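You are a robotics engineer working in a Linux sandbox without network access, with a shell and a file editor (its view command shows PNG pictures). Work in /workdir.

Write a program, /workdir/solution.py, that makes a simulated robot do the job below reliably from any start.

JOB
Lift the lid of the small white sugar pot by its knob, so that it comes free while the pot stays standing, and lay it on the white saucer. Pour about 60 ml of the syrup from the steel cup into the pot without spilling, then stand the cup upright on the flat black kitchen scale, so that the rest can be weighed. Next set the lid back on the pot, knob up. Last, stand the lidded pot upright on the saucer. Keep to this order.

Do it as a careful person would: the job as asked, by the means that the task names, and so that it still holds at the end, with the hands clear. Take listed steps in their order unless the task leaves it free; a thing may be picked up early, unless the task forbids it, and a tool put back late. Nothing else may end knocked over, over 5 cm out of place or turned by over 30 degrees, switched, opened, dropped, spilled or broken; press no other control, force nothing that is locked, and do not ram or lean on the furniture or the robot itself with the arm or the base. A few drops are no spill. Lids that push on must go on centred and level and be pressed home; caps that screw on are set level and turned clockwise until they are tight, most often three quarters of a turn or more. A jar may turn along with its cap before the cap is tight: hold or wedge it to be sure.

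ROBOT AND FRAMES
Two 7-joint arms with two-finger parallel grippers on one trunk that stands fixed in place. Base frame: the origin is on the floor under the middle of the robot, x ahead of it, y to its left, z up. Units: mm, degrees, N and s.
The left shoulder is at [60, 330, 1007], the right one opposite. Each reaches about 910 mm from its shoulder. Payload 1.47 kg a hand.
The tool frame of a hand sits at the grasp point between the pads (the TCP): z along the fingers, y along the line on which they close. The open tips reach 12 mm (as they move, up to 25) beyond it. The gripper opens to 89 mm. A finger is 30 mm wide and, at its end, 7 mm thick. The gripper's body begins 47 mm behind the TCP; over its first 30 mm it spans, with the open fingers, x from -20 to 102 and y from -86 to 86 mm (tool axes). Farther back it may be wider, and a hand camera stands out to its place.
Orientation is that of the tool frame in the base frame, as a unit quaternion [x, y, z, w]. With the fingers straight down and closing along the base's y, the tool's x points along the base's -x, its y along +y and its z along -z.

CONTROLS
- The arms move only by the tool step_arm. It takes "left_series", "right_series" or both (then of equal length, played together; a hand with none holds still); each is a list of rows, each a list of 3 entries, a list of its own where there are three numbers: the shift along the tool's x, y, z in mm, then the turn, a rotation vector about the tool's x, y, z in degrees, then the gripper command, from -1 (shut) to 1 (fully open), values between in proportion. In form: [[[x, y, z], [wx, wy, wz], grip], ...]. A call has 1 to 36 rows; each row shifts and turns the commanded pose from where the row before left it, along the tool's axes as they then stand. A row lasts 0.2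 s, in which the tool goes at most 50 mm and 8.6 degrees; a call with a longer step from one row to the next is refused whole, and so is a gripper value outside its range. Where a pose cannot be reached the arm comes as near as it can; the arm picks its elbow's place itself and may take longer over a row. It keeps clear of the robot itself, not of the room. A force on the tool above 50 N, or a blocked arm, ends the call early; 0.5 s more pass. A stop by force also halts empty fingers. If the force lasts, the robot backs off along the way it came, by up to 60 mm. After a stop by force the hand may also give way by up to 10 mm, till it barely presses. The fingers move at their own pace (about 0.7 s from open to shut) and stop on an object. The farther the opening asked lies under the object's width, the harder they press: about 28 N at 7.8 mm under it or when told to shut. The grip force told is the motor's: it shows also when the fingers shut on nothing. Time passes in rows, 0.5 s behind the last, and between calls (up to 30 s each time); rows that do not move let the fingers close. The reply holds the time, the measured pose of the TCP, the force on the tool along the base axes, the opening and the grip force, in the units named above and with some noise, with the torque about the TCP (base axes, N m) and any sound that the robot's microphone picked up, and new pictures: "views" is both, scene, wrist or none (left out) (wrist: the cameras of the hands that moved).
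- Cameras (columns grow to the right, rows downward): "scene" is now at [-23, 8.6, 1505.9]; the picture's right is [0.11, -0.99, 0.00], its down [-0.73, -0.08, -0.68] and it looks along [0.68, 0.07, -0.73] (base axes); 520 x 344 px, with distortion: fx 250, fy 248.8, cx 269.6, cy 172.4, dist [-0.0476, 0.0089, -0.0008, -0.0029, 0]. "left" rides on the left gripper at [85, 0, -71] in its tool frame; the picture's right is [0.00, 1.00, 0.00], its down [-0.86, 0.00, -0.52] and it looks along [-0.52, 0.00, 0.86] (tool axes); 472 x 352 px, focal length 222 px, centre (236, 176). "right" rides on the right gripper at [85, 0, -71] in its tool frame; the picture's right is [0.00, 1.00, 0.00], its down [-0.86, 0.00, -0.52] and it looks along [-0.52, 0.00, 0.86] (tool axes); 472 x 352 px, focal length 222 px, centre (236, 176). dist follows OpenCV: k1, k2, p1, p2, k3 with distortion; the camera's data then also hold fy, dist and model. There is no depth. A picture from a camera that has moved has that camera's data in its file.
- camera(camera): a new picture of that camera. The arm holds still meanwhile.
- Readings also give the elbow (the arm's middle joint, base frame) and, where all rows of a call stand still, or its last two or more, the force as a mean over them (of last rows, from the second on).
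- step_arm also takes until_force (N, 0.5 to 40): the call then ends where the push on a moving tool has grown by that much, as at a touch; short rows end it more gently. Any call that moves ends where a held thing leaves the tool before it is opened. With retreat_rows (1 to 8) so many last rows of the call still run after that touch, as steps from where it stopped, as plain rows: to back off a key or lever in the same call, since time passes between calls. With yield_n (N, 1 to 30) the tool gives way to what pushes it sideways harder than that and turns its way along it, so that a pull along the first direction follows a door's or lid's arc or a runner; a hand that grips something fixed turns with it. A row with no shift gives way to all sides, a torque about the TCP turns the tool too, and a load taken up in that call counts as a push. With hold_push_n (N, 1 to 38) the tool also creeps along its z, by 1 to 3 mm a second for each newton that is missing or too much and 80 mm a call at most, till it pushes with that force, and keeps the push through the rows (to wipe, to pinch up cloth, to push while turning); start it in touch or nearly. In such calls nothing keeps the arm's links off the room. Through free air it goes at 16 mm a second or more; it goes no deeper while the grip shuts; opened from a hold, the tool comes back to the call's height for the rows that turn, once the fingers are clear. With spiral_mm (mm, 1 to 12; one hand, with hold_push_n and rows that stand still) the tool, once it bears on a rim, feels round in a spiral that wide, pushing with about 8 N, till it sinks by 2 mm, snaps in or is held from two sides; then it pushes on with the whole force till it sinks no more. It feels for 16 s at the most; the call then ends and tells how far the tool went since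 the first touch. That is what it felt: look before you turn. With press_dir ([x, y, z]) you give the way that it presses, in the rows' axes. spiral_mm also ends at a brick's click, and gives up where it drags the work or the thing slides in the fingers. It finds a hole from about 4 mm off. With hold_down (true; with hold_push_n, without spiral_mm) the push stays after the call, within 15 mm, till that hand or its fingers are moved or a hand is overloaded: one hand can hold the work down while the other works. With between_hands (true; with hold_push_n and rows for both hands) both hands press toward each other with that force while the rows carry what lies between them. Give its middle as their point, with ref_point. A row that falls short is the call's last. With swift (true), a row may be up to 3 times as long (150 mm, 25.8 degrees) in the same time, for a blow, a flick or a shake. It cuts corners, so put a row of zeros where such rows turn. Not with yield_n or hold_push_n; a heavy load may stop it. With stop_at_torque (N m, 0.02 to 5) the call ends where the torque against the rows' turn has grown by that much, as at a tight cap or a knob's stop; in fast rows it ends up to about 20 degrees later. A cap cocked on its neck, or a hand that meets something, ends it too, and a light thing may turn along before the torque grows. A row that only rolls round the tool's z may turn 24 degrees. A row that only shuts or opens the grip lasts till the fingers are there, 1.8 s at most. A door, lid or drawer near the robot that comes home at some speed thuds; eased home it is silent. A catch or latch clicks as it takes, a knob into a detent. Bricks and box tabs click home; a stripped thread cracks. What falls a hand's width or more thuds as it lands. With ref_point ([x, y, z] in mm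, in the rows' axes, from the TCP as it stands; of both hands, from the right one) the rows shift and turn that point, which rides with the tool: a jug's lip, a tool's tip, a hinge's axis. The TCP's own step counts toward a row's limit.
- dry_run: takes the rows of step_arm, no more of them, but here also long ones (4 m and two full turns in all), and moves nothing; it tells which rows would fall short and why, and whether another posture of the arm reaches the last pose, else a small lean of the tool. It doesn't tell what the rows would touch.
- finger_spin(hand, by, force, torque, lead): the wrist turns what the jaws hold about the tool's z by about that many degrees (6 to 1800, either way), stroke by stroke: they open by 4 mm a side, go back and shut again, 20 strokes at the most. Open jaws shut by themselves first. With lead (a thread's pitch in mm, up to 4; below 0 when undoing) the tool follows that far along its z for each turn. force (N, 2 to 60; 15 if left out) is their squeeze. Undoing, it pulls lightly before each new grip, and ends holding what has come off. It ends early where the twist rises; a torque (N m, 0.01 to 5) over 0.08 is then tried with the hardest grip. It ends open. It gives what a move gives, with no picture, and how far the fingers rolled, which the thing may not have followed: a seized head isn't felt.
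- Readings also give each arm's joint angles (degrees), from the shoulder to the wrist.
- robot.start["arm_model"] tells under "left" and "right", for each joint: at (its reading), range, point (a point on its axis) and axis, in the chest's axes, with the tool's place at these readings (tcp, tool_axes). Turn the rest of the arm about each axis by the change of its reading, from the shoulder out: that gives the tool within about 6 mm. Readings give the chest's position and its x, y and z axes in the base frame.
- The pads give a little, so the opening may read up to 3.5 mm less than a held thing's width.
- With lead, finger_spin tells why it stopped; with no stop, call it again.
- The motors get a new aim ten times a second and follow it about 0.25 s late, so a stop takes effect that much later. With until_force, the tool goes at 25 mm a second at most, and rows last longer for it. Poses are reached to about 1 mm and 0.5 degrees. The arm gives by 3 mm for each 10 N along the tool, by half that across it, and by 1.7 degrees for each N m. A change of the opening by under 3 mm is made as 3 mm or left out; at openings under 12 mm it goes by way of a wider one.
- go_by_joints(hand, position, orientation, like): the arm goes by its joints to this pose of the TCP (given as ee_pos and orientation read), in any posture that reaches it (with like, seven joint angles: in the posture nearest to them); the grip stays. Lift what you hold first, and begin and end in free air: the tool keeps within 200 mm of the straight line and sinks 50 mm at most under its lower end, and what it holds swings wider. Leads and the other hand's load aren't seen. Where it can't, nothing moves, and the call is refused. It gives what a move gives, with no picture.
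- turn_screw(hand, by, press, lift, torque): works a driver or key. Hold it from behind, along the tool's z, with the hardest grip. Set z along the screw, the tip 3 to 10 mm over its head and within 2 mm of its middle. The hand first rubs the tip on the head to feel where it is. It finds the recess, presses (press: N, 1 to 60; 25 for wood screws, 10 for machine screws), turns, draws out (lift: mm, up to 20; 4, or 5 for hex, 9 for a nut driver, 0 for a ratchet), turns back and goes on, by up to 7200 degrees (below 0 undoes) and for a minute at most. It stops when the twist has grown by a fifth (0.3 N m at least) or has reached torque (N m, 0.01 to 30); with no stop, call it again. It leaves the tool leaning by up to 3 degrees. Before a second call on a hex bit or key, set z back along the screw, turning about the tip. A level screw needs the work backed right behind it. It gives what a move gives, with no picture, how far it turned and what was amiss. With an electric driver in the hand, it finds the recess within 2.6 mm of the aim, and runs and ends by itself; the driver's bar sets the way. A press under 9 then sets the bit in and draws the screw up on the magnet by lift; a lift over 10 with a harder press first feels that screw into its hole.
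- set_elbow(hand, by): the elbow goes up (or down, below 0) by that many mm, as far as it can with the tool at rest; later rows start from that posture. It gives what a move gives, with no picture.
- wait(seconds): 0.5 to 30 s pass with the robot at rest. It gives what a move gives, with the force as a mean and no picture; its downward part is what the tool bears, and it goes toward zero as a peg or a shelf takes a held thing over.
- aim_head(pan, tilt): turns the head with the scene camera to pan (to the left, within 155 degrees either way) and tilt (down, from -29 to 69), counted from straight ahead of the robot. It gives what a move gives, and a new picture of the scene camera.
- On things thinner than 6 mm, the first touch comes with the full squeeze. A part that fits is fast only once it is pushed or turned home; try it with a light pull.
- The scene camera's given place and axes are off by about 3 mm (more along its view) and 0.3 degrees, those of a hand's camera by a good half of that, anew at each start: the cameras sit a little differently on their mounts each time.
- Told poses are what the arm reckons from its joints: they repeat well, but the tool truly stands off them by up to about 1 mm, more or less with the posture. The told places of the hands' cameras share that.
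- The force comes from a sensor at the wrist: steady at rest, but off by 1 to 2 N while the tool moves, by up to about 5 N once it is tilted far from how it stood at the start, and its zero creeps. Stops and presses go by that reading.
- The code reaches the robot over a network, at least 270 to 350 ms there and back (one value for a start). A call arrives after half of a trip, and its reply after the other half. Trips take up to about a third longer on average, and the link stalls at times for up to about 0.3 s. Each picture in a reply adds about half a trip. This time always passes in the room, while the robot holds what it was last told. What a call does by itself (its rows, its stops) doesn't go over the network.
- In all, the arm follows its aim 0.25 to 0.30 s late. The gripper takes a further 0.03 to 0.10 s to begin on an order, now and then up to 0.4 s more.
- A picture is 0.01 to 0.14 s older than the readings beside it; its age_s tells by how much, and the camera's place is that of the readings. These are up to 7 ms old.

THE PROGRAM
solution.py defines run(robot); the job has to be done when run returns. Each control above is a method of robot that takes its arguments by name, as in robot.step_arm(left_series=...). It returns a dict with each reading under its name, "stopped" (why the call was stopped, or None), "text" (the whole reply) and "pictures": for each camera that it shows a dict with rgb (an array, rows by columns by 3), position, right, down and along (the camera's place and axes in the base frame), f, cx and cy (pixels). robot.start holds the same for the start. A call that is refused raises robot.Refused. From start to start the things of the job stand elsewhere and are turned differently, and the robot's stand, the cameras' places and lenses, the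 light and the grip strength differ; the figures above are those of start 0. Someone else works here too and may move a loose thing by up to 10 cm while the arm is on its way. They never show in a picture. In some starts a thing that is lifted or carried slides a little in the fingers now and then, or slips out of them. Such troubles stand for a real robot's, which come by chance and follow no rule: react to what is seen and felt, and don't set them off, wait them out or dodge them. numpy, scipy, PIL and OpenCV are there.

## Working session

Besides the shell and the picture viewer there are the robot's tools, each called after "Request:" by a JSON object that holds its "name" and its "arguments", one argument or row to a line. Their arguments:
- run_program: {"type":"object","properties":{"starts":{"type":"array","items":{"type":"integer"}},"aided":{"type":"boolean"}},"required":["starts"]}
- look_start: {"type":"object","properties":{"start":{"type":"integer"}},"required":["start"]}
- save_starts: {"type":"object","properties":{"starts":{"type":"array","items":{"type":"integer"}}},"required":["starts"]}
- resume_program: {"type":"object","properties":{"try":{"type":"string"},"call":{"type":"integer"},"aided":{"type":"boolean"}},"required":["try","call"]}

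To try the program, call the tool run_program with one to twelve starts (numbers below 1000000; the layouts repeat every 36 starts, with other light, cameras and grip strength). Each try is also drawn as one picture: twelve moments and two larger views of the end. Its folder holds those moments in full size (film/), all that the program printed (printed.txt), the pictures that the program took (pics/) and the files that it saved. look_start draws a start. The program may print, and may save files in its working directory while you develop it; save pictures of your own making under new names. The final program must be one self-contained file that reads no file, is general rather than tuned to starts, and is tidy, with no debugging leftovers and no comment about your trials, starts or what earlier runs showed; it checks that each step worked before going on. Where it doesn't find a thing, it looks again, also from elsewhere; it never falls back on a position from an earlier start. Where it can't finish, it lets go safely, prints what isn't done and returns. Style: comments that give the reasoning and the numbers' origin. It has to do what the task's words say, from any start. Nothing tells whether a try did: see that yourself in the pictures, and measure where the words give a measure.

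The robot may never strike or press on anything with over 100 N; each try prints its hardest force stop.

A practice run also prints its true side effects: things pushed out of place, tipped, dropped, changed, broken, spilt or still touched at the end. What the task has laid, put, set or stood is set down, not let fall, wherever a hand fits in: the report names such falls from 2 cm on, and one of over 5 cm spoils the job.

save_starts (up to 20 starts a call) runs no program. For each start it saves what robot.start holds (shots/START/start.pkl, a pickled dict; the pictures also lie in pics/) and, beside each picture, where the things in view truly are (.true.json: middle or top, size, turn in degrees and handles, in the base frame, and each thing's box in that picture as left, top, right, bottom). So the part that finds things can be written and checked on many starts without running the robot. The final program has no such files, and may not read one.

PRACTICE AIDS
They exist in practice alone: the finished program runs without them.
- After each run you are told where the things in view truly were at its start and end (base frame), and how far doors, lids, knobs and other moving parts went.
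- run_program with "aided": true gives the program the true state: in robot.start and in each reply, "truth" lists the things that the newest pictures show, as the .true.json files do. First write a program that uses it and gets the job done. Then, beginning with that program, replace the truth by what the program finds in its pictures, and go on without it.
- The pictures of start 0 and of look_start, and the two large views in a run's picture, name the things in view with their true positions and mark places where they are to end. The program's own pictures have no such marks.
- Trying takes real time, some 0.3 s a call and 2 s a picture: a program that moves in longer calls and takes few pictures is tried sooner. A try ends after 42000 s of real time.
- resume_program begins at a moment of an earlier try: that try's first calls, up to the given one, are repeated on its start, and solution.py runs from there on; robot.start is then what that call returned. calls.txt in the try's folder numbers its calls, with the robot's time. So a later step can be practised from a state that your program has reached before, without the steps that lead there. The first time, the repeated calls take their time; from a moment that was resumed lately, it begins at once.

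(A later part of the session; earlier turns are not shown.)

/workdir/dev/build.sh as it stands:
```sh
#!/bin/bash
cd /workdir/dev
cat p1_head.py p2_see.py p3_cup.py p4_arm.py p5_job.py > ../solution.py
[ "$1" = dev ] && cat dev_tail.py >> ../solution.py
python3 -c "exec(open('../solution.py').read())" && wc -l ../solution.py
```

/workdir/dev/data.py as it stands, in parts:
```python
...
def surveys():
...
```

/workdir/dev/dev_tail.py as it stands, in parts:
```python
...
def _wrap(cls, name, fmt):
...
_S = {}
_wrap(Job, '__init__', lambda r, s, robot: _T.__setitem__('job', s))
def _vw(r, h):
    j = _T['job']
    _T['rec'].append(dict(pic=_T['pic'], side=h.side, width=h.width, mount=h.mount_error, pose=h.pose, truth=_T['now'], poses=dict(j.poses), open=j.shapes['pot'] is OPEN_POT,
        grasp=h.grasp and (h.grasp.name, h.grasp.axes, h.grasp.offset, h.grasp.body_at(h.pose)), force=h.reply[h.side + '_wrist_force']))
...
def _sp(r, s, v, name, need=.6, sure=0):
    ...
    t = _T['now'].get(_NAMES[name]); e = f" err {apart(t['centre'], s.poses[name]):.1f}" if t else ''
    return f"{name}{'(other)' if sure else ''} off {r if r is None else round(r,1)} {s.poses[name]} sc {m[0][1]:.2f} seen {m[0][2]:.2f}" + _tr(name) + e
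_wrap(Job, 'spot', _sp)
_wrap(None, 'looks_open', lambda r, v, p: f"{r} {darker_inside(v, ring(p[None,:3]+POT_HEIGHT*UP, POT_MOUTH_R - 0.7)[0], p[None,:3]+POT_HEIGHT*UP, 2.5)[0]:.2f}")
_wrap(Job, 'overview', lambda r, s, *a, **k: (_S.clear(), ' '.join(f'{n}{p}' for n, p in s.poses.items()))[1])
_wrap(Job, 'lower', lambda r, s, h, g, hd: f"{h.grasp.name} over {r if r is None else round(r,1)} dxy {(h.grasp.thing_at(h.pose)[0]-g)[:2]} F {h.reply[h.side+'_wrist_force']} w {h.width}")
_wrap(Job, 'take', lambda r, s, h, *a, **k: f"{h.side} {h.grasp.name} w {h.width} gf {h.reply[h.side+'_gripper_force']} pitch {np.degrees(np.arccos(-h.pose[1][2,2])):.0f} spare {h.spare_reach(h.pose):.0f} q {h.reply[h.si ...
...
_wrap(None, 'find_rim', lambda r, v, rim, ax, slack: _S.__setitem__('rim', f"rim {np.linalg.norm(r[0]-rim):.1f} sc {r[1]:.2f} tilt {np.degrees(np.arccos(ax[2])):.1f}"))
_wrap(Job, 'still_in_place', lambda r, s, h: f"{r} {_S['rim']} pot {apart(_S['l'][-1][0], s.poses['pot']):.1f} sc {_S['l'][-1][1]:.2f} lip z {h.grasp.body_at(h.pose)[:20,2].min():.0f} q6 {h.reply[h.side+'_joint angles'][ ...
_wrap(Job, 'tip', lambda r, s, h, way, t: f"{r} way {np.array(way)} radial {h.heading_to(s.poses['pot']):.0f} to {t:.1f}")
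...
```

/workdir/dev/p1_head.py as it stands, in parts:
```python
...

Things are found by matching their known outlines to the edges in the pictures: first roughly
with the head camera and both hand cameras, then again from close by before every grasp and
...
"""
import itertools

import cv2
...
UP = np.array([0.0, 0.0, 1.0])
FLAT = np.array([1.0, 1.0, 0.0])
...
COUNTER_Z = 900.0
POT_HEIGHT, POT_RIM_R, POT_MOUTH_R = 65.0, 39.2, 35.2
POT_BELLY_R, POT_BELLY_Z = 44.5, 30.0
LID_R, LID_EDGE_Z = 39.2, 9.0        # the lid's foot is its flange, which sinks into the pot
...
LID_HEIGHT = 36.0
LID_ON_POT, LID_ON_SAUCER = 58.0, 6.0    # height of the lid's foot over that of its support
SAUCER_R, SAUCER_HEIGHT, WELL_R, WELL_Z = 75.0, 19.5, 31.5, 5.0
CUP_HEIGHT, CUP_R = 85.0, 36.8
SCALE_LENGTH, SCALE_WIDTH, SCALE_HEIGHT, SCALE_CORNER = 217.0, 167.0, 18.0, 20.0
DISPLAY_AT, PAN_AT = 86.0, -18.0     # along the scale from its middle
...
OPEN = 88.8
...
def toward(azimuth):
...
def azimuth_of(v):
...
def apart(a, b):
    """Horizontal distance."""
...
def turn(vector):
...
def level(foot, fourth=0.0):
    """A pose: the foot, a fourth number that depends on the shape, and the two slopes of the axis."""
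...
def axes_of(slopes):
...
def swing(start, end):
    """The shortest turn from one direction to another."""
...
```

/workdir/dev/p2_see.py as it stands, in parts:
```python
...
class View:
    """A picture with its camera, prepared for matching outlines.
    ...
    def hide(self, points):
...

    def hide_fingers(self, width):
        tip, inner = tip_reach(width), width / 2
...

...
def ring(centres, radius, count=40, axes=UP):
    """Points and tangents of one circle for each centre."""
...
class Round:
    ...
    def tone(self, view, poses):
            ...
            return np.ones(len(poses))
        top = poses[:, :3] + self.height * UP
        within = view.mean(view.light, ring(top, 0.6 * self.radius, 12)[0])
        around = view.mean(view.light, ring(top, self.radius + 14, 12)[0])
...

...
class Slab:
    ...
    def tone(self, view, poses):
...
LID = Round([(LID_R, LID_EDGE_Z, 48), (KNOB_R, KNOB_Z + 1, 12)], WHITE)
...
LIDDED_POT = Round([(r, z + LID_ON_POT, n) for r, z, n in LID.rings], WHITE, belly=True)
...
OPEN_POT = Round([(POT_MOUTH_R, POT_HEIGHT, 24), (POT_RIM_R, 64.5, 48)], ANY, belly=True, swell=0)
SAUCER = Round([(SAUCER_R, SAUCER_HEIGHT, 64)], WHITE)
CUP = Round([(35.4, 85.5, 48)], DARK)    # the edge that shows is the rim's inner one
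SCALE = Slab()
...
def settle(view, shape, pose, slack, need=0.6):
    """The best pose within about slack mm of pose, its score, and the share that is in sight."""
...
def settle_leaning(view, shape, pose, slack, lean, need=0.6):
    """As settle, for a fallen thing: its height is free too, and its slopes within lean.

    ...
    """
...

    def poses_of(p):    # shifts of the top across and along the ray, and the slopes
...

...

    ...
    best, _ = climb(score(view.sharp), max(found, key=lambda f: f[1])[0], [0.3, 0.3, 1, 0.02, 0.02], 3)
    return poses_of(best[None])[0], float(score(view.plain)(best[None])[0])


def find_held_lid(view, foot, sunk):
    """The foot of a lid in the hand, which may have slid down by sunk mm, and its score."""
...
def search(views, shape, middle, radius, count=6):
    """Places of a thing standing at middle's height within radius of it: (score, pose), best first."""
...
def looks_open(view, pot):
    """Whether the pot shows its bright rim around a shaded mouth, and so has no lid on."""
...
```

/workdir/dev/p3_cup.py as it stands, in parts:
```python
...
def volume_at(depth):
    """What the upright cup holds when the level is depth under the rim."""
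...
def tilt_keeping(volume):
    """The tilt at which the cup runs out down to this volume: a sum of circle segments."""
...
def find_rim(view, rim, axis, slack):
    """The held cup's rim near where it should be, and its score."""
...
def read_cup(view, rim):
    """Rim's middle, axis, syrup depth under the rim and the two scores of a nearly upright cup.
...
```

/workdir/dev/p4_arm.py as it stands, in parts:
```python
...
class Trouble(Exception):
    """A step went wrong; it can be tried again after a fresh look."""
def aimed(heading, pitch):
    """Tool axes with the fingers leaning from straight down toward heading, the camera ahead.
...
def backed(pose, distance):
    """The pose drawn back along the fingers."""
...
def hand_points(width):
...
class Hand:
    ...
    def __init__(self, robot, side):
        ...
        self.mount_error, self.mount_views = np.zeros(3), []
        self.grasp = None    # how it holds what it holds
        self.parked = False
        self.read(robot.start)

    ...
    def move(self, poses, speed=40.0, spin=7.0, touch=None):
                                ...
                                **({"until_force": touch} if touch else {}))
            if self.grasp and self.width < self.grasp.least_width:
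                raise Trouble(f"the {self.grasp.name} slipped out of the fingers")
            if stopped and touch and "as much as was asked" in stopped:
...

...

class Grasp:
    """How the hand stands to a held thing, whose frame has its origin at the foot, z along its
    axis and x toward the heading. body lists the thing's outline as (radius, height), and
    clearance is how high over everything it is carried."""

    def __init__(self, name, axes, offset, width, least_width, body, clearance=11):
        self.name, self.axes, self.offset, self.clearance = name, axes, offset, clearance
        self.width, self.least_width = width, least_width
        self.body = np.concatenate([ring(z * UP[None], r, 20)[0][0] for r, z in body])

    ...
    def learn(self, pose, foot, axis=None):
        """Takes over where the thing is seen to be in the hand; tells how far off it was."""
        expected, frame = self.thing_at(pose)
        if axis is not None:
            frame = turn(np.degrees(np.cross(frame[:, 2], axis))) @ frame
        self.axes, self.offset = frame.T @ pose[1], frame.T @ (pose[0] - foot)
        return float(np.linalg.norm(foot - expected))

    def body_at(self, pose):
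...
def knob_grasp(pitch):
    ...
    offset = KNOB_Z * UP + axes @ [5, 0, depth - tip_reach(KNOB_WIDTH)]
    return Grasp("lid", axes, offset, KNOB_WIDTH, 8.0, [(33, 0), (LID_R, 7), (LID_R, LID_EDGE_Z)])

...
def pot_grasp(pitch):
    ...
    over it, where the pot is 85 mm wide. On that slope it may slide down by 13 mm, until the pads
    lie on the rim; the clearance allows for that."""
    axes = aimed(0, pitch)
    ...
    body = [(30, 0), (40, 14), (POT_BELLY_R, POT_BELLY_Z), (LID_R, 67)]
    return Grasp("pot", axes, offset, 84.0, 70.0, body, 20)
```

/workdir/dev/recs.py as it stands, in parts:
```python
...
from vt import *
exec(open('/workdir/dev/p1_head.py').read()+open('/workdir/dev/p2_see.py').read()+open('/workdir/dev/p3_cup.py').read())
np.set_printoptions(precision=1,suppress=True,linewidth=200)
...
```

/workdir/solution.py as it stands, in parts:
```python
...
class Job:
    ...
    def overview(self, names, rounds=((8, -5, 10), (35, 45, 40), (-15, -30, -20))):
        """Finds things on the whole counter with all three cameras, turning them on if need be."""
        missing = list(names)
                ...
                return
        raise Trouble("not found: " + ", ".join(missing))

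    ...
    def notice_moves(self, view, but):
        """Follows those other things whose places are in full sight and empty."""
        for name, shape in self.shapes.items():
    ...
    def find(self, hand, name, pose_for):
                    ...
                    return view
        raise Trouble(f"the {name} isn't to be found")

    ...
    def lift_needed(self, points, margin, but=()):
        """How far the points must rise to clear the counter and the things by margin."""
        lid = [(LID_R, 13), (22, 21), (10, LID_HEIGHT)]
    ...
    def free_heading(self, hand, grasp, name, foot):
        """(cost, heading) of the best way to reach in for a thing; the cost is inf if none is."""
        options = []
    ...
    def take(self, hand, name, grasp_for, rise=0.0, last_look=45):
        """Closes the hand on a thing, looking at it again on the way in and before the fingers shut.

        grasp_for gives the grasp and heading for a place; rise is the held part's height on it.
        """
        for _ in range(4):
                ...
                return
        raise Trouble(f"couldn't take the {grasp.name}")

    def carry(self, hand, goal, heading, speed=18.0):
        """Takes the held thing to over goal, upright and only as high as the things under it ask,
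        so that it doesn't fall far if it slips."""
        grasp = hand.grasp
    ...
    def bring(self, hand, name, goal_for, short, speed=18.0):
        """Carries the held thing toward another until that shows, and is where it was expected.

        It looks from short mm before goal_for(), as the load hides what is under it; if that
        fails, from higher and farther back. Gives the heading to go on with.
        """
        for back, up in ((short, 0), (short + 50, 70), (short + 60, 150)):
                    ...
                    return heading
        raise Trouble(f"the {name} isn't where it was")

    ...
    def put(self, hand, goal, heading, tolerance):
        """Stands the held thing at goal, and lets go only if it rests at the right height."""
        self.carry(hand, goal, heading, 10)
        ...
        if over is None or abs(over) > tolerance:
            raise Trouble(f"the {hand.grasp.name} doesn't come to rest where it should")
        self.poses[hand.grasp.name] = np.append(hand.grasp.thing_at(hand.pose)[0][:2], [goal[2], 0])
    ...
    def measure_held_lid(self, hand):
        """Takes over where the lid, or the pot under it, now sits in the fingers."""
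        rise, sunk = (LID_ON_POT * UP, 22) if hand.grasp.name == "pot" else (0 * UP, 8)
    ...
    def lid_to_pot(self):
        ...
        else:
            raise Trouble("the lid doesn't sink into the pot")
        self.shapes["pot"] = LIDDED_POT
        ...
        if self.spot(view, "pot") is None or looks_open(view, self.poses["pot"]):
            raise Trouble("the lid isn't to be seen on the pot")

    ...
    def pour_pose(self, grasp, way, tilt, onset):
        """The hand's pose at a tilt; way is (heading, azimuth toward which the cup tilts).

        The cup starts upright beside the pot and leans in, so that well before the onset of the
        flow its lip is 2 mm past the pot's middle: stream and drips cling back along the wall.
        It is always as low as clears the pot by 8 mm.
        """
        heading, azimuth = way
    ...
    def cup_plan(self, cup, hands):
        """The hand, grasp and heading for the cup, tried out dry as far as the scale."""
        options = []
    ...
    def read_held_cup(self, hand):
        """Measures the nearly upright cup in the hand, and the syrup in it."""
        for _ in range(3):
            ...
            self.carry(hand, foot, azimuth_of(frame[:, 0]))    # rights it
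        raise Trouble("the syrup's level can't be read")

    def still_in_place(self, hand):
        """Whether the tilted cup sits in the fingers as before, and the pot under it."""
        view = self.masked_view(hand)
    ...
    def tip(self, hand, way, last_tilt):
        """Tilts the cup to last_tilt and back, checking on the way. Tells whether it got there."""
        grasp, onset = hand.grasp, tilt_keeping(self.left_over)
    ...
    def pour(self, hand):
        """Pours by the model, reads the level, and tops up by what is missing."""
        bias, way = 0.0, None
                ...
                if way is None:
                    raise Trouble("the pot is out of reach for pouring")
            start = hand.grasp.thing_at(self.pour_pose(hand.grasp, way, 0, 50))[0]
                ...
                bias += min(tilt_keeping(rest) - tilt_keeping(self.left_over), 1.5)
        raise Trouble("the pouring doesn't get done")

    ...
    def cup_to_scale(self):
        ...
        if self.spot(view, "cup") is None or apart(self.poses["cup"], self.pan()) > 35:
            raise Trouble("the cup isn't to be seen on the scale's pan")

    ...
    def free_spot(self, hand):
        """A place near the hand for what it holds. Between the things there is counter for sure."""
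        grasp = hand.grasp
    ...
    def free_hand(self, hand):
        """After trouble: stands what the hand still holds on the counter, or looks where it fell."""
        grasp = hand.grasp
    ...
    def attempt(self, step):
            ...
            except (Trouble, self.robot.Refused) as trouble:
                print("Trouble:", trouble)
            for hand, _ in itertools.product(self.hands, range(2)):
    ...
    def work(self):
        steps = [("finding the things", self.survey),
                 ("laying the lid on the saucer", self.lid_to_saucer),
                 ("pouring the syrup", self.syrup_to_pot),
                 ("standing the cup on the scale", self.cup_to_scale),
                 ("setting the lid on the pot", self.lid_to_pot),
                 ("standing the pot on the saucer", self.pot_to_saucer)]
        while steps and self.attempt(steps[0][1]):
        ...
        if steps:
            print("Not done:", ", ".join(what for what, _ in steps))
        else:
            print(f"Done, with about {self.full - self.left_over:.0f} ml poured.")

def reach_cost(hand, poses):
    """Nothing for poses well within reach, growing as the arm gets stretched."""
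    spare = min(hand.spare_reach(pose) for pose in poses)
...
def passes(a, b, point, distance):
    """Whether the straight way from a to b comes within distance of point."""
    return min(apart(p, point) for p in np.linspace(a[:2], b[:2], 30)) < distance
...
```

```bash
cd /workdir/dev; python3 - <<'E'
def rep(a,b,n=1):
    global s
    assert s.count(a)==n,(s.count(a),a)
    s=s.replace(a,b)
s=open('p1_head.py').read()
rep('import itertools\n','import copy\nimport itertools\n')
open('p1_head.py','w').write(s)
s=open('p2_see.py').read()
rep('''    def hide_fingers(''','''    def without(self, points):
        """The same view with what lies within the points' hull masked out."""
        view = copy.copy(self)
        view.free = self.free.copy()
        view.hide(points)
        return view

    def hide_fingers(''')
rep('''        top = poses[:, :3] + self.height * UP
        within''','''        top = poses[:, :3] + self.height * axes_of(poses[:, 4:])
        within''')
rep('''    return poses_of(best[None])[0], float(score(view.plain)(best[None])[0])''','''    pose = poses_of(best[None])
    return pose[0], float(score(view.plain)(best[None])[0] * shape.tone(view, pose)[0])''')
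open('p2_see.py','w').write(s)

s=open('p4_arm.py').read()
rep('''        self.grasp = None    # how it holds what it holds
''','''        self.grasp = None    # how it holds what it holds
        self.slipped = False
''')
rep('''            if self.grasp and self.width < self.grasp.least_width:
                raise''','''            if self.grasp and (self.width < self.grasp.least_width or "left the tool" in str(stopped)):
                self.slipped = True
                raise''')
open('p4_arm.py','w').write(s)
E
cat > p5_job.py <<'E'

# ---------------------------------------------------------------- knowing where things are

SURE = 0.55      # from close by, a true outline scores over 0.6 and other edges under 0.5
LIKELY = 0.42    # enough at the place where the thing was last seen
MOVED = 130.0    # how far around its last place a thing is looked for: it may be moved by 10 cm

# What a thing may stand on: (name, within what radius, how high in its middle, rise per mm outward).
ON_SCALE = ("scale", 95, SCALE_HEIGHT, 0)
SUPPORTS = {"lid": [("pot", 35, LID_ON_POT + 2, 0.2), ("saucer", 70, LID_ON_SAUCER, 0.16), ON_SCALE],
            "pot": [("saucer", 70, WELL_Z, 0.16), ON_SCALE],
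            "cup": [("saucer", 70, WELL_Z, 0.16), ON_SCALE]}


class Things:
    """The poses of the things that stand on their own: not held ones, nor the lid on the pot."""

    def __init__(self):
        self.shapes = {"scale": SCALE, "saucer": SAUCER, "cup": CUP, "pot": LIDDED_POT, "lid": LID}
        self.poses = {}
        self.fallen = set()    # these may lean on something

    def foot(self, name):
        return self.poses[name][:3]

    def pan(self):
        return self.foot("scale") + PAN_AT * toward(self.poses["scale"][3]) + SCALE_HEIGHT * UP

    def resting(self, name, pose):
        """The pose of a thing that stands level at pose's place, on whatever is there."""
        z = COUNTER_Z
        for other, radius, height, slope in reversed(SUPPORTS.get(name, ())):
            if other in self.poses and apart(pose, self.poses[other]) < radius:
                z = self.poses[other][2] + height + slope * apart(pose, self.poses[other])
        return level([*pose[:2], z], pose[3] if name == "scale" else 0)

    def without_twins(self, view, name):
        """Pot, lid and cup have nearly the same diameter, so each is sought with the others masked."""
        for twin, radius in (("pot", POT_RIM_R), ("cup", CUP_R)):
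            if twin == name or twin not in self.poses or name not in SUPPORTS:
                continue
            if (name, twin) != ("lid", "pot") or looks_open(view, self.poses["pot"]):
                top = self.foot(twin) + self.shapes[twin].height * UP
                view = view.without(ring(top[None], radius, 16)[0][0])
        return view

    def survey(self, views, name):
        """Looks for a thing on the whole counter; tells whether it showed."""
        middle = np.array([520.0, 130.0, COUNTER_Z])    # with 620 mm, all that is in reach
        others = [p for n, p in self.poses.items() if n != name and "lid" not in (n, name)]
        for score, pose in search(views, self.shapes[name], middle, 620, 8):
            if score > 0.44 and all(apart(pose, p) > 60 for p in others):    # from afar, scores are low
                self.poses[name] = pose
                return True
        return False

    def spot(self, view, name, need=0.6, sure=SURE):
        """Looks for a thing at its last place, where the share need of it has to be in sight, and
        then around it. Tells how far it is from the last place, or None."""
        shape, last = self.shapes[name], self.poses[name]
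        wide = self.without_twins(view, name)
        if name in self.fallen:
            pose, score = settle_leaning(wide, shape, last, 4, 0.1, need)
        else:
            pose, score, _ = settle(view, shape, self.resting(name, last), 7, need)
        if score < 0.7:
            far_pose, far_score = max(self.matches_around(wide, name), key=lambda m: m[1])
            if far_score > max(sure, score + 0.08):
                pose, score = far_pose, far_score
        if score < LIKELY:
            return None
        self.poses[name] = pose
        if name in self.fallen:
            flat = self.resting(name, pose)
            if np.hypot(*pose[4:]) < 0.05 and abs(pose[2] - flat[2]) < 3:
                self.poses[name] = flat
        return apart(pose, last)

    def matches_around(self, view, name):
        """(pose, score) of what looks like a thing near its last place, at each height there is."""
        shape, last = self.shapes[name], self.poses[name]
        supports = [self.poses[s[0]] for s in SUPPORTS.get(name, ()) if s[0] in self.poses]
        heights = {self.resting(name, p)[2] for p in supports if apart(p, last) < MOVED + 60}
        for z in heights | {COUNTER_Z} | ({COUNTER_Z + 20} if name in self.fallen else set()):
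            for _, pose in search([view], shape, np.append(last[:2], z), MOVED, 3):
                if name in self.fallen:
                    yield settle_leaning(view, shape, pose, 8, 0.6)
                else:
                    yield settle(view, shape, self.resting(name, pose), 4)[:2]

    def notice_moves(self, view, but):
        """Follows those other things whose places are in full sight and empty."""
        for name, shape in self.shapes.items():
            if name != but and name in self.poses and name not in self.fallen:
                _, score, seen = settle(view, shape, self.resting(name, self.poses[name]), 7)
                if seen > 0.7 and score < LIKELY:
                    self.spot(view, name, sure=0.68)

    def lift_needed(self, points, margin, but=None):
        """How far the points must rise to clear the counter and the things by margin."""
        lid = [(LID_R, 13), (22, 21), (10, LID_HEIGHT)]
        steps = {"pot": [(POT_BELLY_R, 45), (42, 52), (POT_RIM_R, POT_HEIGHT)], "lid": lid,
                 "saucer": [(SAUCER_R, SAUCER_HEIGHT + 1)], "cup": [(CUP_R, CUP_HEIGHT)],
                 "scale": [(135, SCALE_HEIGHT + 3)]}    # each thing as discs of (radius, top)
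        if self.shapes["pot"] is LIDDED_POT:
            steps["pot"] += [(r, z + LID_ON_POT) for r, z in lid]
        floor = np.full(len(points), COUNTER_Z)
        for name, pose in self.poses.items():
            if name != but:
                distance = np.hypot(*(points[:, :2] - pose[:2]).T)
                for radius, top in steps[name]:
                    floor = np.maximum(floor, (pose[2] + top) * (distance < radius + margin))
        return float((floor + margin - points[:, 2]).max())


# ---------------------------------------------------------------- taking, carrying and setting down

def reach_cost(hand, poses):
    """Nothing for poses well within reach, growing as the arm gets stretched."""
    spare = min(hand.spare_reach(pose) for pose in poses)
    return max(0.0, 35 - spare) if spare > 3 else np.inf


class Handling:
    def __init__(self, robot):
        self.robot = robot
        self.hands = [Hand(robot, "left"), Hand(robot, "right")]
        self.things = Things()
        self.taken_from = None

    def use(self, hand):
        for other in self.hands:
            if other is not hand:
                other.park()
        return hand

    def overview(self, names):
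        """Finds things on the whole counter with all three cameras, turning them on if need be."""
        for pan, *headings in ((8, -5, 10), (35, 45, 40), (-15, -30, -20)):
            for hand, heading in zip(self.hands, headings):
                hand.travel(hand.raised(heading))
            views = [View(self.robot.aim_head(pan=pan, tilt=42)["pictures"]["scene"])]
            views += [hand.view() for hand in self.hands]
            names = [name for name in names if not self.things.survey(views, name)]
            if not names:
                return
        raise Trouble("not found: " + ", ".join(names))

    def find(self, hand, name, pose_for):
        """Looks at a thing from close by, then from farther back, then for it on the whole counter.

        pose_for gives the hand's pose at the thing. Gives the view in which it showed.
        """
        for attempt, back in enumerate((120, 220, 120)):
            if attempt == 2:
                self.overview([name])
                self.use(hand)
            for _ in range(3):
                hand.travel(backed(pose_for(self.things.poses[name]), back))
                view = hand.view()
                self.things.notice_moves(view, name)
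                off = self.things.spot(view, name)
                if off is None:
                    break
                if off < 25:    # else look again from straight above
                    return view
        raise Trouble(f"the {name} isn't to be found")

    def look_at(self, hand, name):
        def pose_for(pose):
            height = self.things.shapes[name].height + (90 if name == "scale" else 20)    # it's large
            poses = [(pose[:3] + height * UP, aimed(hand.heading_to(pose), p)) for p in range(25, 65, 5)]
            return next((p for p in poses if hand.spare_reach(p) > 10), poses[-1])

        return self.find(hand, name, pose_for)

    def pose_on(self, name, grasp, heading, pose=None):
        """The hand's pose for a grasp of a thing; that of the knob also serves on the lidded pot."""
        pose = self.things.poses[name] if pose is None else pose
        axis = axes_of(pose[4:])
        return grasp.pose(pose[:3] + (grasp.name != name) * LID_ON_POT * axis, heading, swing(UP, axis))

    def free_heading(self, hand, grasp, name):
        """(cost, heading) of the best way to reach in for a thing; the cost is inf if none is."""
        options = []
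        for off in span(105 if name in self.things.fallen else 60, 15):
            heading = hand.heading_to(self.things.foot(name)) + off
            pose = self.pose_on(name, grasp, heading)
            points = hand_points(OPEN) @ pose[1].T
            way = np.concatenate([points + backed(pose, d)[0] for d in (0, 20, 40)])
            room = sum(self.things.lift_needed(way, m, name) <= 0 for m in (3, 6, 10))
            cost = (reach_cost(hand, [pose, (pose[0] + 35 * UP, pose[1])]) + abs(off) / 10
                    + 30 * abs(pose[1][2, 1]))    # a hand rolled to its side is awkward
            options.append((cost + (np.inf, 20, 6, 0)[room], heading))
        return min(options)

    def transfer_plan(self, name, make_grasp, goal, hands):
        """The hand, grasp and heading that suit both ends of a transfer best, tried out dry."""
        options = []
        for hand, pitch in itertools.product(hands, range(10, 60, 5)):
            grasp = make_grasp(pitch)
            cost, heading = self.free_heading(hand, grasp, name)
            start = self.pose_on(name, grasp, heading)
            end = grasp.pose(goal + 25 * UP, hand.heading_to(goal))
            # At a pitch of 25 degrees the camera looks nearly straight down.
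            lean = np.degrees(np.arccos(-start[1][2, 2]))
            cost += reach_cost(hand, [end]) + (abs(pitch - 25) + max(lean - 40, 0)) / 2
            options.append((cost, hand, grasp, heading, [backed(start, 120), start, end]))
        return first_feasible(options, f"the {grasp.name}")

    def take(self, hand, name, plan, last_look=45):
        """Closes the hand on a thing, looking at it again on the way in and before the fingers shut.

        plan gives the grasp and heading for the thing's present place.
        """
        things = self.things
        for _ in range(4):
            planned = things.poses[name]
            _, grasp, heading = plan([hand])
            self.find(hand, name, lambda pose: self.pose_on(name, grasp, heading, pose))
            if apart(planned, things.poses[name]) > 25:
                continue
            for back, speed, slack in ((last_look, 20, 8), (0, 4, 4)):
                touched = hand.move([backed(self.pose_on(name, grasp, heading), back)], speed,
                                    touch=None if back else 6)
                off = things.spot(hand.view(), name, 0.35)
                if touched or off is None or off > slack:
                    hand.move([backed(hand.pose, 110 - back)], 20)
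                    break
            else:
                pose = self.pose_on(name, grasp, heading)
                if np.linalg.norm(pose[0] - hand.pose[0]) > 1.5:
                    hand.move([pose], 2)
                hand.grip(-1.0)
                if abs(hand.width - grasp.width) > 7:
                    self.let_go(hand)
                    continue
                foot, side = grasp.thing_at(pose)[0], hand.pose[1][:, 1]
                # The fingers have centred it between them.
                grasp.learn(hand.pose, foot - side * (side @ (foot - grasp.thing_at(hand.pose)[0])))
                hand.grasp, self.taken_from = grasp, foot
                things.fallen.discard(grasp.name)
                things.poses.pop(grasp.name, None)
                if grasp.name == "lid":
                    things.shapes["pot"] = OPEN_POT
                return
        raise Trouble(f"couldn't take the {grasp.name}")

    def carry(self, hand, goal, heading, speed=18.0):
        """Takes the held thing to over goal, upright and only as high as the things under it ask,
        so that it doesn't fall far if it slips."""
        grasp = hand.grasp
        foot, frame = grasp.thing_at(hand.pose)
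        start = azimuth_of(frame[:, 0])
        shares = np.linspace(0, 1, int(apart(foot, goal) / 8) + 2)
        feet = (foot + shares[:, None] * (goal[:3] - foot)) * FLAT
        headings = start + shares * ((heading - start + 180) % 360 - 180)
        heights = np.array([self.things.lift_needed(grasp.points_at(grasp.pose(f, h)), 11)
                            for f, h in zip(feet, headings)]) + grasp.sag
        heights[-1] = max(heights[-1], goal[2])
        # Rise and sink at 45 degrees, and begin one step before an obstacle.
        gaps = np.linalg.norm(feet[:, None] - feet, axis=-1)
        heights = (heights - np.maximum(gaps - 9, 0)).max(1)
        hand.move([grasp.pose(f + z * UP, h) for f, z, h in zip(feet, heights, headings)], speed, 4)

    def bring(self, hand, name, goal_for, short, speed=18.0):
        """Carries the held thing toward another until that shows, and is where it was expected.

        It looks from short mm before goal_for(), as the load hides what is under it; if that
        fails, from higher and farther back. Gives the heading to go on with, and the view.
        """
        for back, up in ((short, 0), (short + 40, 40), (short + 60, 120)):
            for _ in range(3):
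                goal = goal_for()
                heading = hand.heading_to(goal)
                self.carry(hand, goal - back * toward(heading) + up * UP, heading, speed)
                view = hand.view()
                past_load = view.without(hand.grasp.body_at(hand.pose))
                self.things.notice_moves(past_load, name)
                off = self.things.spot(past_load, name, 0.4)
                if off is None:
                    break
                if off < 15:
                    return heading, view
        raise Trouble(f"the {name} isn't where it was")

    @staticmethod
    def measure_held_lid(hand, view):
        """Takes over where the lid, or the pot under it, now sits in the fingers."""
        rise, sunk = (LID_ON_POT * UP, 22) if hand.grasp.name == "pot" else (0 * UP, 8)
        foot, score = find_held_lid(view, hand.grasp.thing_at(hand.pose)[0] + rise, sunk)
        if score > 0.45:
            hand.grasp.learn(hand.pose, foot - rise)

    def lower(self, hand, goal, heading, under=5):
        """Carries the held thing over goal and lowers it until it touches, to at most under mm
        below it. Tells how high over goal that is, or None without a touch."""
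        self.carry(hand, goal, heading, 10)
        start = goal + (12 + hand.grasp.sag) * UP
        if hand.grasp.thing_at(hand.pose)[0][2] > start[2] + 2:
            hand.move([hand.grasp.pose(start, heading)], 8)
        if not hand.move([hand.grasp.pose(goal - under * UP, heading)], 1.5, touch=3.5):
            return None
        return hand.grasp.thing_at(hand.pose)[0][2] - goal[2]

    @staticmethod
    def let_go(hand):
        hand.grasp, hand.slipped = None, False
        hand.grip(1.0)
        hand.move([backed(hand.pose, 25)], 8)
        hand.move([backed(hand.pose, 95)], 25)

    def put(self, hand, goal, heading, tolerance):
        """Stands the held thing at goal, and lets go only if it rests at the right height."""
        over = self.lower(hand, goal, heading)
        if over is None or abs(over) > tolerance:
            raise Trouble(f"the {hand.grasp.name} doesn't come to rest where it should")
        self.things.poses[hand.grasp.name] = level(goal)
        self.let_go(hand)

    def free_spot(self, hand):
        """A place near the hand for what it holds. Between the things there is counter for sure."""
        grasp = hand.grasp
        foot, _ = grasp.thing_at(hand.pose)
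        corners = [self.taken_from[:2]] + [pose[:2] for pose in self.things.poses.values()]
        options = []
        for a, b in itertools.combinations(corners, 2):
            for place in np.linspace([*a, COUNTER_Z], [*b, COUNTER_Z], 9):
                pose = grasp.pose(place, hand.heading_to(place))
                room = sum(self.things.lift_needed(grasp.points_at(pose), m) <= m + 1 for m in (5, 15, 30))
                options.append((apart(place, foot) + (9000, 300, 100, 0)[room]
                                + 5 * reach_cost(hand, [pose]), place))
        return min(options, key=lambda o: o[0])[1]

    def free_hand(self, hand):
        """After trouble: stands what the hand still holds on the counter, or looks where it fell."""
        things, grasp = self.things, hand.grasp
        if grasp is None:
            return
        foot, _ = grasp.thing_at(hand.pose)
        if hand.slipped:
            things.poses[grasp.name] = things.resting(grasp.name, foot)
            if grasp.name == "pot" and hand.width > grasp.least_width:    # the pads still have its lid
                things.shapes["pot"] = OPEN_POT
                grasp = hand.grasp = grasp.of_lid_alone()
                hand.slipped = False
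        if hand.slipped:
            things.fallen |= {grasp.name} - {"cup"}    # the cup's one ring wouldn't tell a lean
            hand.grasp = None
            hand.move([(hand.pose[0] + 40 * UP, hand.pose[1])], 8)    # shut fingers may hang inside it
        else:
            place = self.free_spot(hand)
            self.lower(hand, place, hand.heading_to(place), 10)
            things.poses[grasp.name] = level(place)
        self.let_go(hand)
        self.look_at(hand, grasp.name)


def first_feasible(options, what):
    """Hand, grasp and heading of the cheapest option whose poses the arm can follow."""
    for cost, hand, grasp, heading, poses in sorted(options, key=lambda o: o[0])[:10]:
        if np.isfinite(cost) and hand.can_follow(poses):
            return hand, grasp, heading
    raise Trouble(f"no arm can take {what} where it has to go")


# ---------------------------------------------------------------- the job

WANTED, CLOSE_ENOUGH = 60.0, 3.5    # ml
POUR_TILTS = (0, 20, 36, 52, 70)    # enough to try a pour out dry


def passes(a, b, point, distance):
    """Whether the straight way from a to b comes within distance of point."""
    return min(apart(p, point) for p in np.linspace(a[:2], b[:2], 30)) < distance


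class Job(Handling):
    full = left_over = None    # syrup in the cup, at first and at the last look

    def find_everything(self):
        for hand, heading in zip(self.hands, (-5, 10)):
            hand.unfold(heading)
        self.things.poses.clear()
        self.overview(["cup", "saucer", "scale", "pot"])

    def fetch(self, name, make_grasp, support, height, last_look=45):
        """Takes a thing that is to stand on support, at height over its foot. Gives the hand."""
        def plan(hands):
            return self.transfer_plan(name, make_grasp, self.things.foot(support) + height * UP, hands)

        hand = self.use(plan(self.hands)[0])
        if apart(self.things.foot(name), self.things.foot(support)) > 60:    # else it is covered
            self.look_at(hand, support)
        self.take(hand, name, plan, last_look)
        return hand

    def check_on_saucer(self, hand, name, within):
        view = hand.view()
        if any(self.things.spot(view, n) is None for n in ("saucer", name)):
            raise Trouble(f"the {name} isn't to be seen on the saucer")
        if apart(self.things.foot(name), self.things.foot("saucer")) > within:
            raise Trouble(f"the {name} isn't in the middle of the saucer")

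    def lid_to_saucer(self):
        def seat():
            return self.things.foot("saucer") + LID_ON_SAUCER * UP

        name = "lid" if "lid" in self.things.poses else "pot"
        hand = self.fetch(name, knob_grasp, "saucer", LID_ON_SAUCER)
        heading, view = self.bring(hand, "saucer", seat, 0)
        self.measure_held_lid(hand, view)
        self.put(hand, seat(), heading, 6)
        self.check_on_saucer(hand, "lid", 20)
        if not looks_open(self.look_at(hand, "pot"), self.things.poses["pot"]):
            raise Trouble("the pot isn't to be seen standing open")

    def lid_to_pot(self):
        def seat():
            return self.things.foot("pot") + LID_ON_POT * UP

        name = "lid" if "lid" in self.things.poses else "pot"
        hand = self.fetch(name, knob_grasp, "pot", LID_ON_POT)
        # The flange has under 2 mm of play, so later tries aim a little to each side.
        for aside, azimuth in ((0, 0), (1.3, 180), (1.3, 0), (1.3, 90), (1.3, -90)):
            heading, view = self.bring(hand, "pot", lambda: seat() + 18 * UP, 75)
            self.measure_held_lid(hand, view)
            over = self.lower(hand, seat() + aside * toward(heading + azimuth), heading)
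            if over is not None and over < 3.2:    # on the rim it would stand 5 to 7 mm higher
                break
        else:
            raise Trouble("the lid doesn't sink into the pot")
        self.things.shapes["pot"] = LIDDED_POT
        self.let_go(hand)
        view = hand.view()
        if self.things.spot(view, "pot") is None or looks_open(view, self.things.poses["pot"]):
            raise Trouble("the lid isn't to be seen on the pot")

    def pot_to_saucer(self):
        def seat():
            return self.things.foot("saucer") + WELL_Z * UP

        if "lid" in self.things.poses:
            self.lid_to_pot()
        hand = self.fetch("pot", pot_grasp, "saucer", WELL_Z, 30)
        heading, view = self.bring(hand, "saucer", seat, 55, 14)
        self.measure_held_lid(hand, view)
        self.put(hand, seat(), heading, 15)    # it may yet slide in the fingers
        self.check_on_saucer(hand, "pot", 10)

    def pour_pose(self, grasp, way, tilt, onset=50):
        """The hand's pose at a tilt; way is (heading, azimuth toward which the cup tilts).

        The cup starts upright beside the pot and leans in, so that well before the onset of the
        flow its lip is 2 mm past the pot's middle: stream and drips cling back along the wall.
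        It is always as low as clears the pot by 8 mm.
        """
        heading, azimuth = way
        d = toward(azimuth)
        lean = turn(tilt * np.cross(UP, d))
        back = np.interp(tilt, [0, onset - 14], [POT_BELLY_R + 14, -2])
        foot = self.things.foot("pot") - back * d - lean @ (CUP_R * d + CUP_HEIGHT * UP)
        lift = self.things.lift_needed(grasp.points_at(grasp.pose(foot, heading, lean)), 8, "cup")
        return grasp.pose(foot + lift * UP, heading, lean)

    def pour_ways(self, hand, grasp, cup):
        """Ways to pour as (cost, way, poses), best first.

        The cup tilts some 65 degrees off the hand's heading. Tilted ahead, it would swing back
        between the pads; straight to the side, drips would run over the lower finger.
        """
        pot, ways = self.things.foot("pot"), []
        for side, slant, off in itertools.product((1, -1), (65, 72, 50), span(40, 20)):
            azimuth = hand.heading_to(pot) + side * 90 + off
            way = azimuth - side * slant, azimuth
            poses = [self.pour_pose(grasp, way, tilt) for tilt in POUR_TILTS]
            start = grasp.thing_at(poses[0])[0]
            lip = grasp.body_at(poses[3])[:20, 2].min()
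            # Lifting the cup across the pot, to it or on to the scale, is best avoided.
            crossings = sum(passes(start, end, pot, 90) for end in (cup, self.things.pan()))
            cost = (reach_cost(hand, poses) + abs(slant - 66) / 2 + abs(off) / 8 + 8 * crossings
                    + (lip - COUNTER_Z - 85) / 3)
            ways.append((cost, way, poses))
        return sorted((w for w in ways if np.isfinite(w[0])), key=lambda w: w[0])

    def cup_plan(self, hands):
        """The hand, grasp and heading for the cup, tried out dry as far as the scale."""
        options, pan = [], self.things.pan()
        for hand, pitch in itertools.product(hands, (45, 38, 52, 58, 64)):
            grasp = cup_grasp(pitch)
            cost, heading = self.free_heading(hand, grasp, "cup")
            start = self.pose_on("cup", grasp, heading)
            end = grasp.pose(pan + 15 * UP, hand.heading_to(pan))
            cost += reach_cost(hand, [end]) + abs(pitch - 45) / 2
            if np.isfinite(cost):
                options += [(cost + more, hand, grasp, heading,
                             [backed(start, 120), start, *poses, *poses[2::-2], end])
                            for more, _, poses in self.pour_ways(hand, grasp, self.things.foot("cup"))[:2]]
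        return first_feasible(options, "the cup")

    def take_cup(self):
        hand = self.use(self.cup_plan(self.hands)[0])
        self.look_at(hand, "scale")
        self.take(hand, "cup", self.cup_plan, 60)
        return hand

    def read_held_cup(self, hand):
        """Measures the nearly upright cup in the hand, and the syrup in it."""
        for _ in range(3):
            self.robot.wait(seconds=1.5)    # the surface comes to rest
            foot, frame = hand.grasp.thing_at(hand.pose)
            rim, axis, depth, *scores = read_cup(hand.view(), foot + CUP_HEIGHT * frame[:, 2])
            if min(scores) < 0.4:
                continue
            hand.grasp.learn(hand.pose, rim - CUP_HEIGHT * axis, axis)
            if axis[2] > np.cos(np.radians(4)):
                self.left_over = volume_at(depth)
                return
            self.carry(hand, foot, azimuth_of(frame[:, 0]))    # rights it
        raise Trouble("the syrup's level can't be read")

    def still_in_place(self, hand):
        """Whether the tilted cup sits in the fingers as before, and the pot under it."""
        view = hand.view().without(hand.grasp.body_at(hand.pose))
        foot, frame = hand.grasp.thing_at(hand.pose)
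        rim = foot + CUP_HEIGHT * frame[:, 2]
        seen, score = find_rim(view, rim, frame[:, 2], 5)
        pose, pot_score, _ = settle(view, OPEN_POT, self.things.poses["pot"], 7, 0.4)
        return (score > 0.4 and np.linalg.norm(seen - rim) < 4 and pot_score > 0.28
                and apart(pose, self.things.poses["pot"]) < 7)

    def tip(self, hand, way, last_tilt):
        """Tilts the cup to last_tilt and back, checking on the way. Tells whether it got there."""
        grasp, onset = hand.grasp, tilt_keeping(self.left_over)

        def lean(start, end, speed, spin):
            tilts = np.linspace(start, end, int(abs(end - start) / 2) + 2)[1:]
            hand.move([self.pour_pose(grasp, way, t, onset) for t in tilts], speed, spin)

        tilt, fine = onset - 7, True
        lean(0, tilt, 12, 3)
        # About 3 degrees (15 ml) between two looks, slowly, so that the stream stays thin.
        for goal in np.linspace(onset, last_tilt, int((last_tilt - onset) / 3) + 2)[1:]:
            fine = self.still_in_place(hand)
            if not fine:
                break
            lean(tilt, goal, 4, 0.7)
            tilt = goal
        if fine:
            self.robot.wait(seconds=4.0)    # the stream runs out
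        lean(tilt, onset - 10, 10, 4)
        self.robot.wait(seconds=1.5)        # the last drop falls while the lip is over the pot
        lean(onset - 10, 0, 12, 3)
        return fine

    def beside_pot(self, hand):
        """Brings the upright cup to where the pour starts, with the pot in sight. Gives the way."""
        for _ in range(4):
            ways = self.pour_ways(hand, hand.grasp, hand.grasp.thing_at(hand.pose)[0])
            _, way, poses = next((w for w in ways[:6] if hand.can_follow(w[2])), (0, None, None))
            if way is None:
                raise Trouble("the pot is out of reach for pouring")
            self.carry(hand, hand.grasp.thing_at(poses[0])[0], way[0], 14)
            view = hand.view().without(hand.grasp.body_at(hand.pose))
            self.things.notice_moves(view, "pot")
            off = self.things.spot(view, "pot", 0.4)
            if off is None:
                self.bring(hand, "pot", lambda: self.things.foot("pot"), 110, 14)
            elif off < 6:
                return way
        raise Trouble("the pot doesn't stay in its place")

    def syrup_to_pot(self):
        """Pours by the model, reads the level, and tops up by what is missing."""
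        hand = self.take_cup()
        way, bias = None, 0.0
        for _ in range(7):
            if way is None:
                way = self.beside_pot(hand)
                self.read_held_cup(hand)
            if self.full is None:
                self.full = self.left_over
            rest = max(self.full - WANTED, 0)
            if self.left_over < rest + CLOSE_ENOUGH:
                return
            before = hand.grasp.axes
            got_there = self.tip(hand, way, tilt_keeping(rest) + bias)
            self.read_held_cup(hand)
            # What is left tells how far the tilt is off the model, unless the cup has swung.
            if not got_there:
                way = None
            elif Rotation.from_matrix(before.T @ hand.grasp.axes).magnitude() < np.radians(2.5):
                bias += min(tilt_keeping(rest) - tilt_keeping(self.left_over), 1.5)
        raise Trouble("the pouring doesn't get done")

    def cup_to_scale(self):
        things = self.things
        hand = next((h for h in self.hands if h.grasp), None) or self.take_cup()
        heading, _ = self.bring(hand, "scale", things.pan, 70, 14)
        self.read_held_cup(hand)
        self.put(hand, things.pan(), heading, 8)
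        view = self.look_at(hand, "scale")
        # Within 35 mm, the cup's whole foot is on the 140 mm pan.
        if things.spot(view, "cup") is None or apart(things.foot("cup"), things.pan()) > 35:
            raise Trouble("the cup isn't to be seen on the scale's pan")

    def attempt(self, step):
        """Runs a step, up to five times, freeing the hands between; tells whether it got done."""
        for _ in range(5):
            if self.succeeds(step):
                return True
            for hand in self.hands:
                any(self.succeeds(lambda: self.free_hand(hand)) for _ in range(3))
        return False

    def succeeds(self, action):
        try:
            action()
            return True
        except (Trouble, self.robot.Refused) as trouble:
            print("Trouble:", trouble)
            return False

    def work(self):
        steps = [("finding the things", self.find_everything),
                 ("laying the lid on the saucer", self.lid_to_saucer),
                 ("pouring the syrup", self.syrup_to_pot),
                 ("standing the cup on the scale", self.cup_to_scale),
                 ("setting the lid on the pot", self.lid_to_pot),
                 ("standing the pot on the saucer", self.pot_to_saucer)]
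        while steps and self.attempt(steps[0][1]):
            steps.pop(0)
        for hand in self.hands:
            self.succeeds(hand.park)
        if steps:
            print("Not done:", ", ".join(what for what, _ in steps))
        else:
            print(f"Done, with about {self.full - self.left_over:.0f} ml poured.")


def run(robot):
    Job(robot).work()
E
python3 - <<'E'
def rep(a,b,n=1):
    global s
    assert s.count(a)==n,(s.count(a),a)
    s=s.replace(a,b)
s=open('p4_arm.py').read()
rep('''    axis and x toward the heading. body lists the thing's outline as (radius, height), and
    clearance is how high over everything it is carried."""

    def __init__(self, name, axes, offset, width, least_width, body, clearance=11):
        self.name, self.axes, self.offset, self.clearance = name, axes, offset, clearance
''','''    axis and x toward the heading. body lists the thing's outline as (radius, height), and
    sag is the extra height at which it is carried because it may slide down."""

    def __init__(self, name, axes, offset, width, least_width, body, sag=0):
        self.name, self.axes, self.offset, self.sag = name, axes, offset, sag
''')
rep('''        """Takes over where the thing is seen to be in the hand; tells how far off it was."""
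        expected, frame = self.thing_at(pose)
        if axis is not None:
            frame = turn(np.degrees(np.cross(frame[:, 2], axis))) @ frame
''','''        """Takes over where the thing is seen to be in the hand."""
        _, frame = self.thing_at(pose)
        if axis is not None:
            frame = swing(frame[:, 2], axis) @ frame
''')
rep('''        return float(np.linalg.norm(foot - expected))
''','''
    def of_lid_alone(self):
        """What is left of the pot's grasp if the pot drops from under its lid."""
        return Grasp("lid", self.axes, self.offset - LID_ON_POT * UP, 2 * LID_R, self.least_width,
                     LID_BODY, 15)
''')
rep('''8.0, [(33, 0), (LID_R, 7), (LID_R, LID_EDGE_Z)])''','8.0, LID_BODY)')
rep('''class Grasp:''','''LID_BODY = [(33, 0), (LID_R, 7), (LID_R, LID_EDGE_Z)]


class Grasp:''')
rep('''    lie on the rim; the clearance allows for that."""''','''    lie on the rim."""''')
rep('body, 20)','body, 9)')
open('p4_arm.py','w').write(s)
s=open('dev_tail.py').read()
rep("poses=dict(j.poses), open=j.shapes['pot']","poses=dict(j.things.poses), open=j.things.shapes['pot']")
rep("_wrap(Job, 'spot', _sp)","_wrap(None, 'settle_leaning', lambda r, v, sh, *a: _S.__setitem__('l', _S.get('l', []) + [(*r, 9, sh)]))\n_wrap(Things, 'spot', _sp)")
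rep("{s.poses[name]} sc","{s.poses[name][:4]}{np.degrees(s.poses[name][4:]) if s.poses[name][4] else ''} sc")
rep("f'{n}{p}' for n, p in s.poses.items()","f'{n}{p[:4]}' for n, p in s.things.poses.items()")
rep("lambda r, s, h, g, hd:","lambda r, s, h, g, *a:")
rep("_wrap(Job, '__init__'","_wrap(Handling, '__init__'")
rep("s.poses['pot']","s.things.poses['pot']",2)
rep("_wrap(None, 'looks_open', lambda r, v, p: f","_wrap(None, 'looks_open', lambda r, v, p: __import__('sys')._getframe(2).f_code.co_name != 'without_twins' and f")
open('dev_tail.py','w').write(s)
E
./build.sh dev
cat > t15.py <<'E'
from recs import *
exec(open('p4_arm.py').read()+open('p5_job.py').read())
import sys,time
for r in recs('011_start2'):
    if r['pic'] not in (31,33,34,35,36,37,38): continue
    v=view(r); t0=time.time(); T=Things(); T.poses={n:level(p,p[3]) for n,p in r['poses'].items()}; T.shapes['pot']=OPEN_POT; T.fallen={'lid'}; T.poses['lid']=level([625,360,906])
    off=T.spot(v,'lid'); p=T.poses['lid']; ax=axes_of(p[4:]); o2=T.spot(v,'lid'); q=T.poses['lid']
    print(r['pic'],off,'knob',p[:3]+32*ax,f'{np.degrees(np.arccos(ax[2])):.0f}',q[:3]+32*axes_of(q[4:]),f'{time.time()-t0:.1f}s')
from data import surveys
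for n,d,TT in surveys():
    t0=time.time()
    V=[View(p,None if c=='scene' else OPEN) for t,o in d['log'] if t=='A' for c,p in o['pictures'].items()]
    f=search(V,SCALE,np.array([520,130,900.]),620,8); o=[a for a,p in f if apart(p,f[0][1])>40]
    T=Things(); T.poses['scale']=f[0][1]
    print(n[-2:],f"{f[0][0]:.2f}/{max(o+[0]):.2f} e{apart(T.pan(),TT['kitchen scale pan']):.0f} {time.time()-t0:.0f}s",end=' | ')
E
python3 t15.py
```

```text
1445 ../solution.py
31 26.53244011086083 knob [611.3 320.9 941.6] 28 [611.3 320.8 941.6] 6.6s
33 25.365323930487147 knob [612.5 322.3 939.3] 27 [612.6 322.3 939.6] 5.9s
34 26.54793602766511 knob [611.7 320.5 941.9] 28 [611.6 320.4 942.1] 6.0s
35 26.33316908411682 knob [612.1 320.3 942.8] 29 [612.1 320.3 942.8] 6.8s
36 26.798095961097886 knob [611.8 319.7 943.3] 29 [611.8 319.8 943.3] 6.3s
37 26.719482747831453 knob [611.7 320.  943.2] 29 [611.7 320.  943.2] 6.8s
38 26.717229586626665 knob [612.7 320.9 941.5] 26 [612.8 320.9 941.5] 6.5s
34 0.83/0.29 e8 3s | 37 0.87/0.26 e2 3s | 38 0.86/0.19 e0 4s | 40 0.83/0.29 e1 3s | 43 0.80/0.28 e1 3s | 44 0.86/0.28 e3 3s | 45 0.71/0.34 e2 3s | 48 0.77/0.24 e1 4s | 55 0.85/0.30 e4 3s | 57 0.85/0.25 e3 3s | 60 0.83/0.31 e3 3s | 62 0.86/0.27 e3 3s | 65 0.84/0.28 e2 3s | 68 0.76/0.21 e2 3s | 
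```

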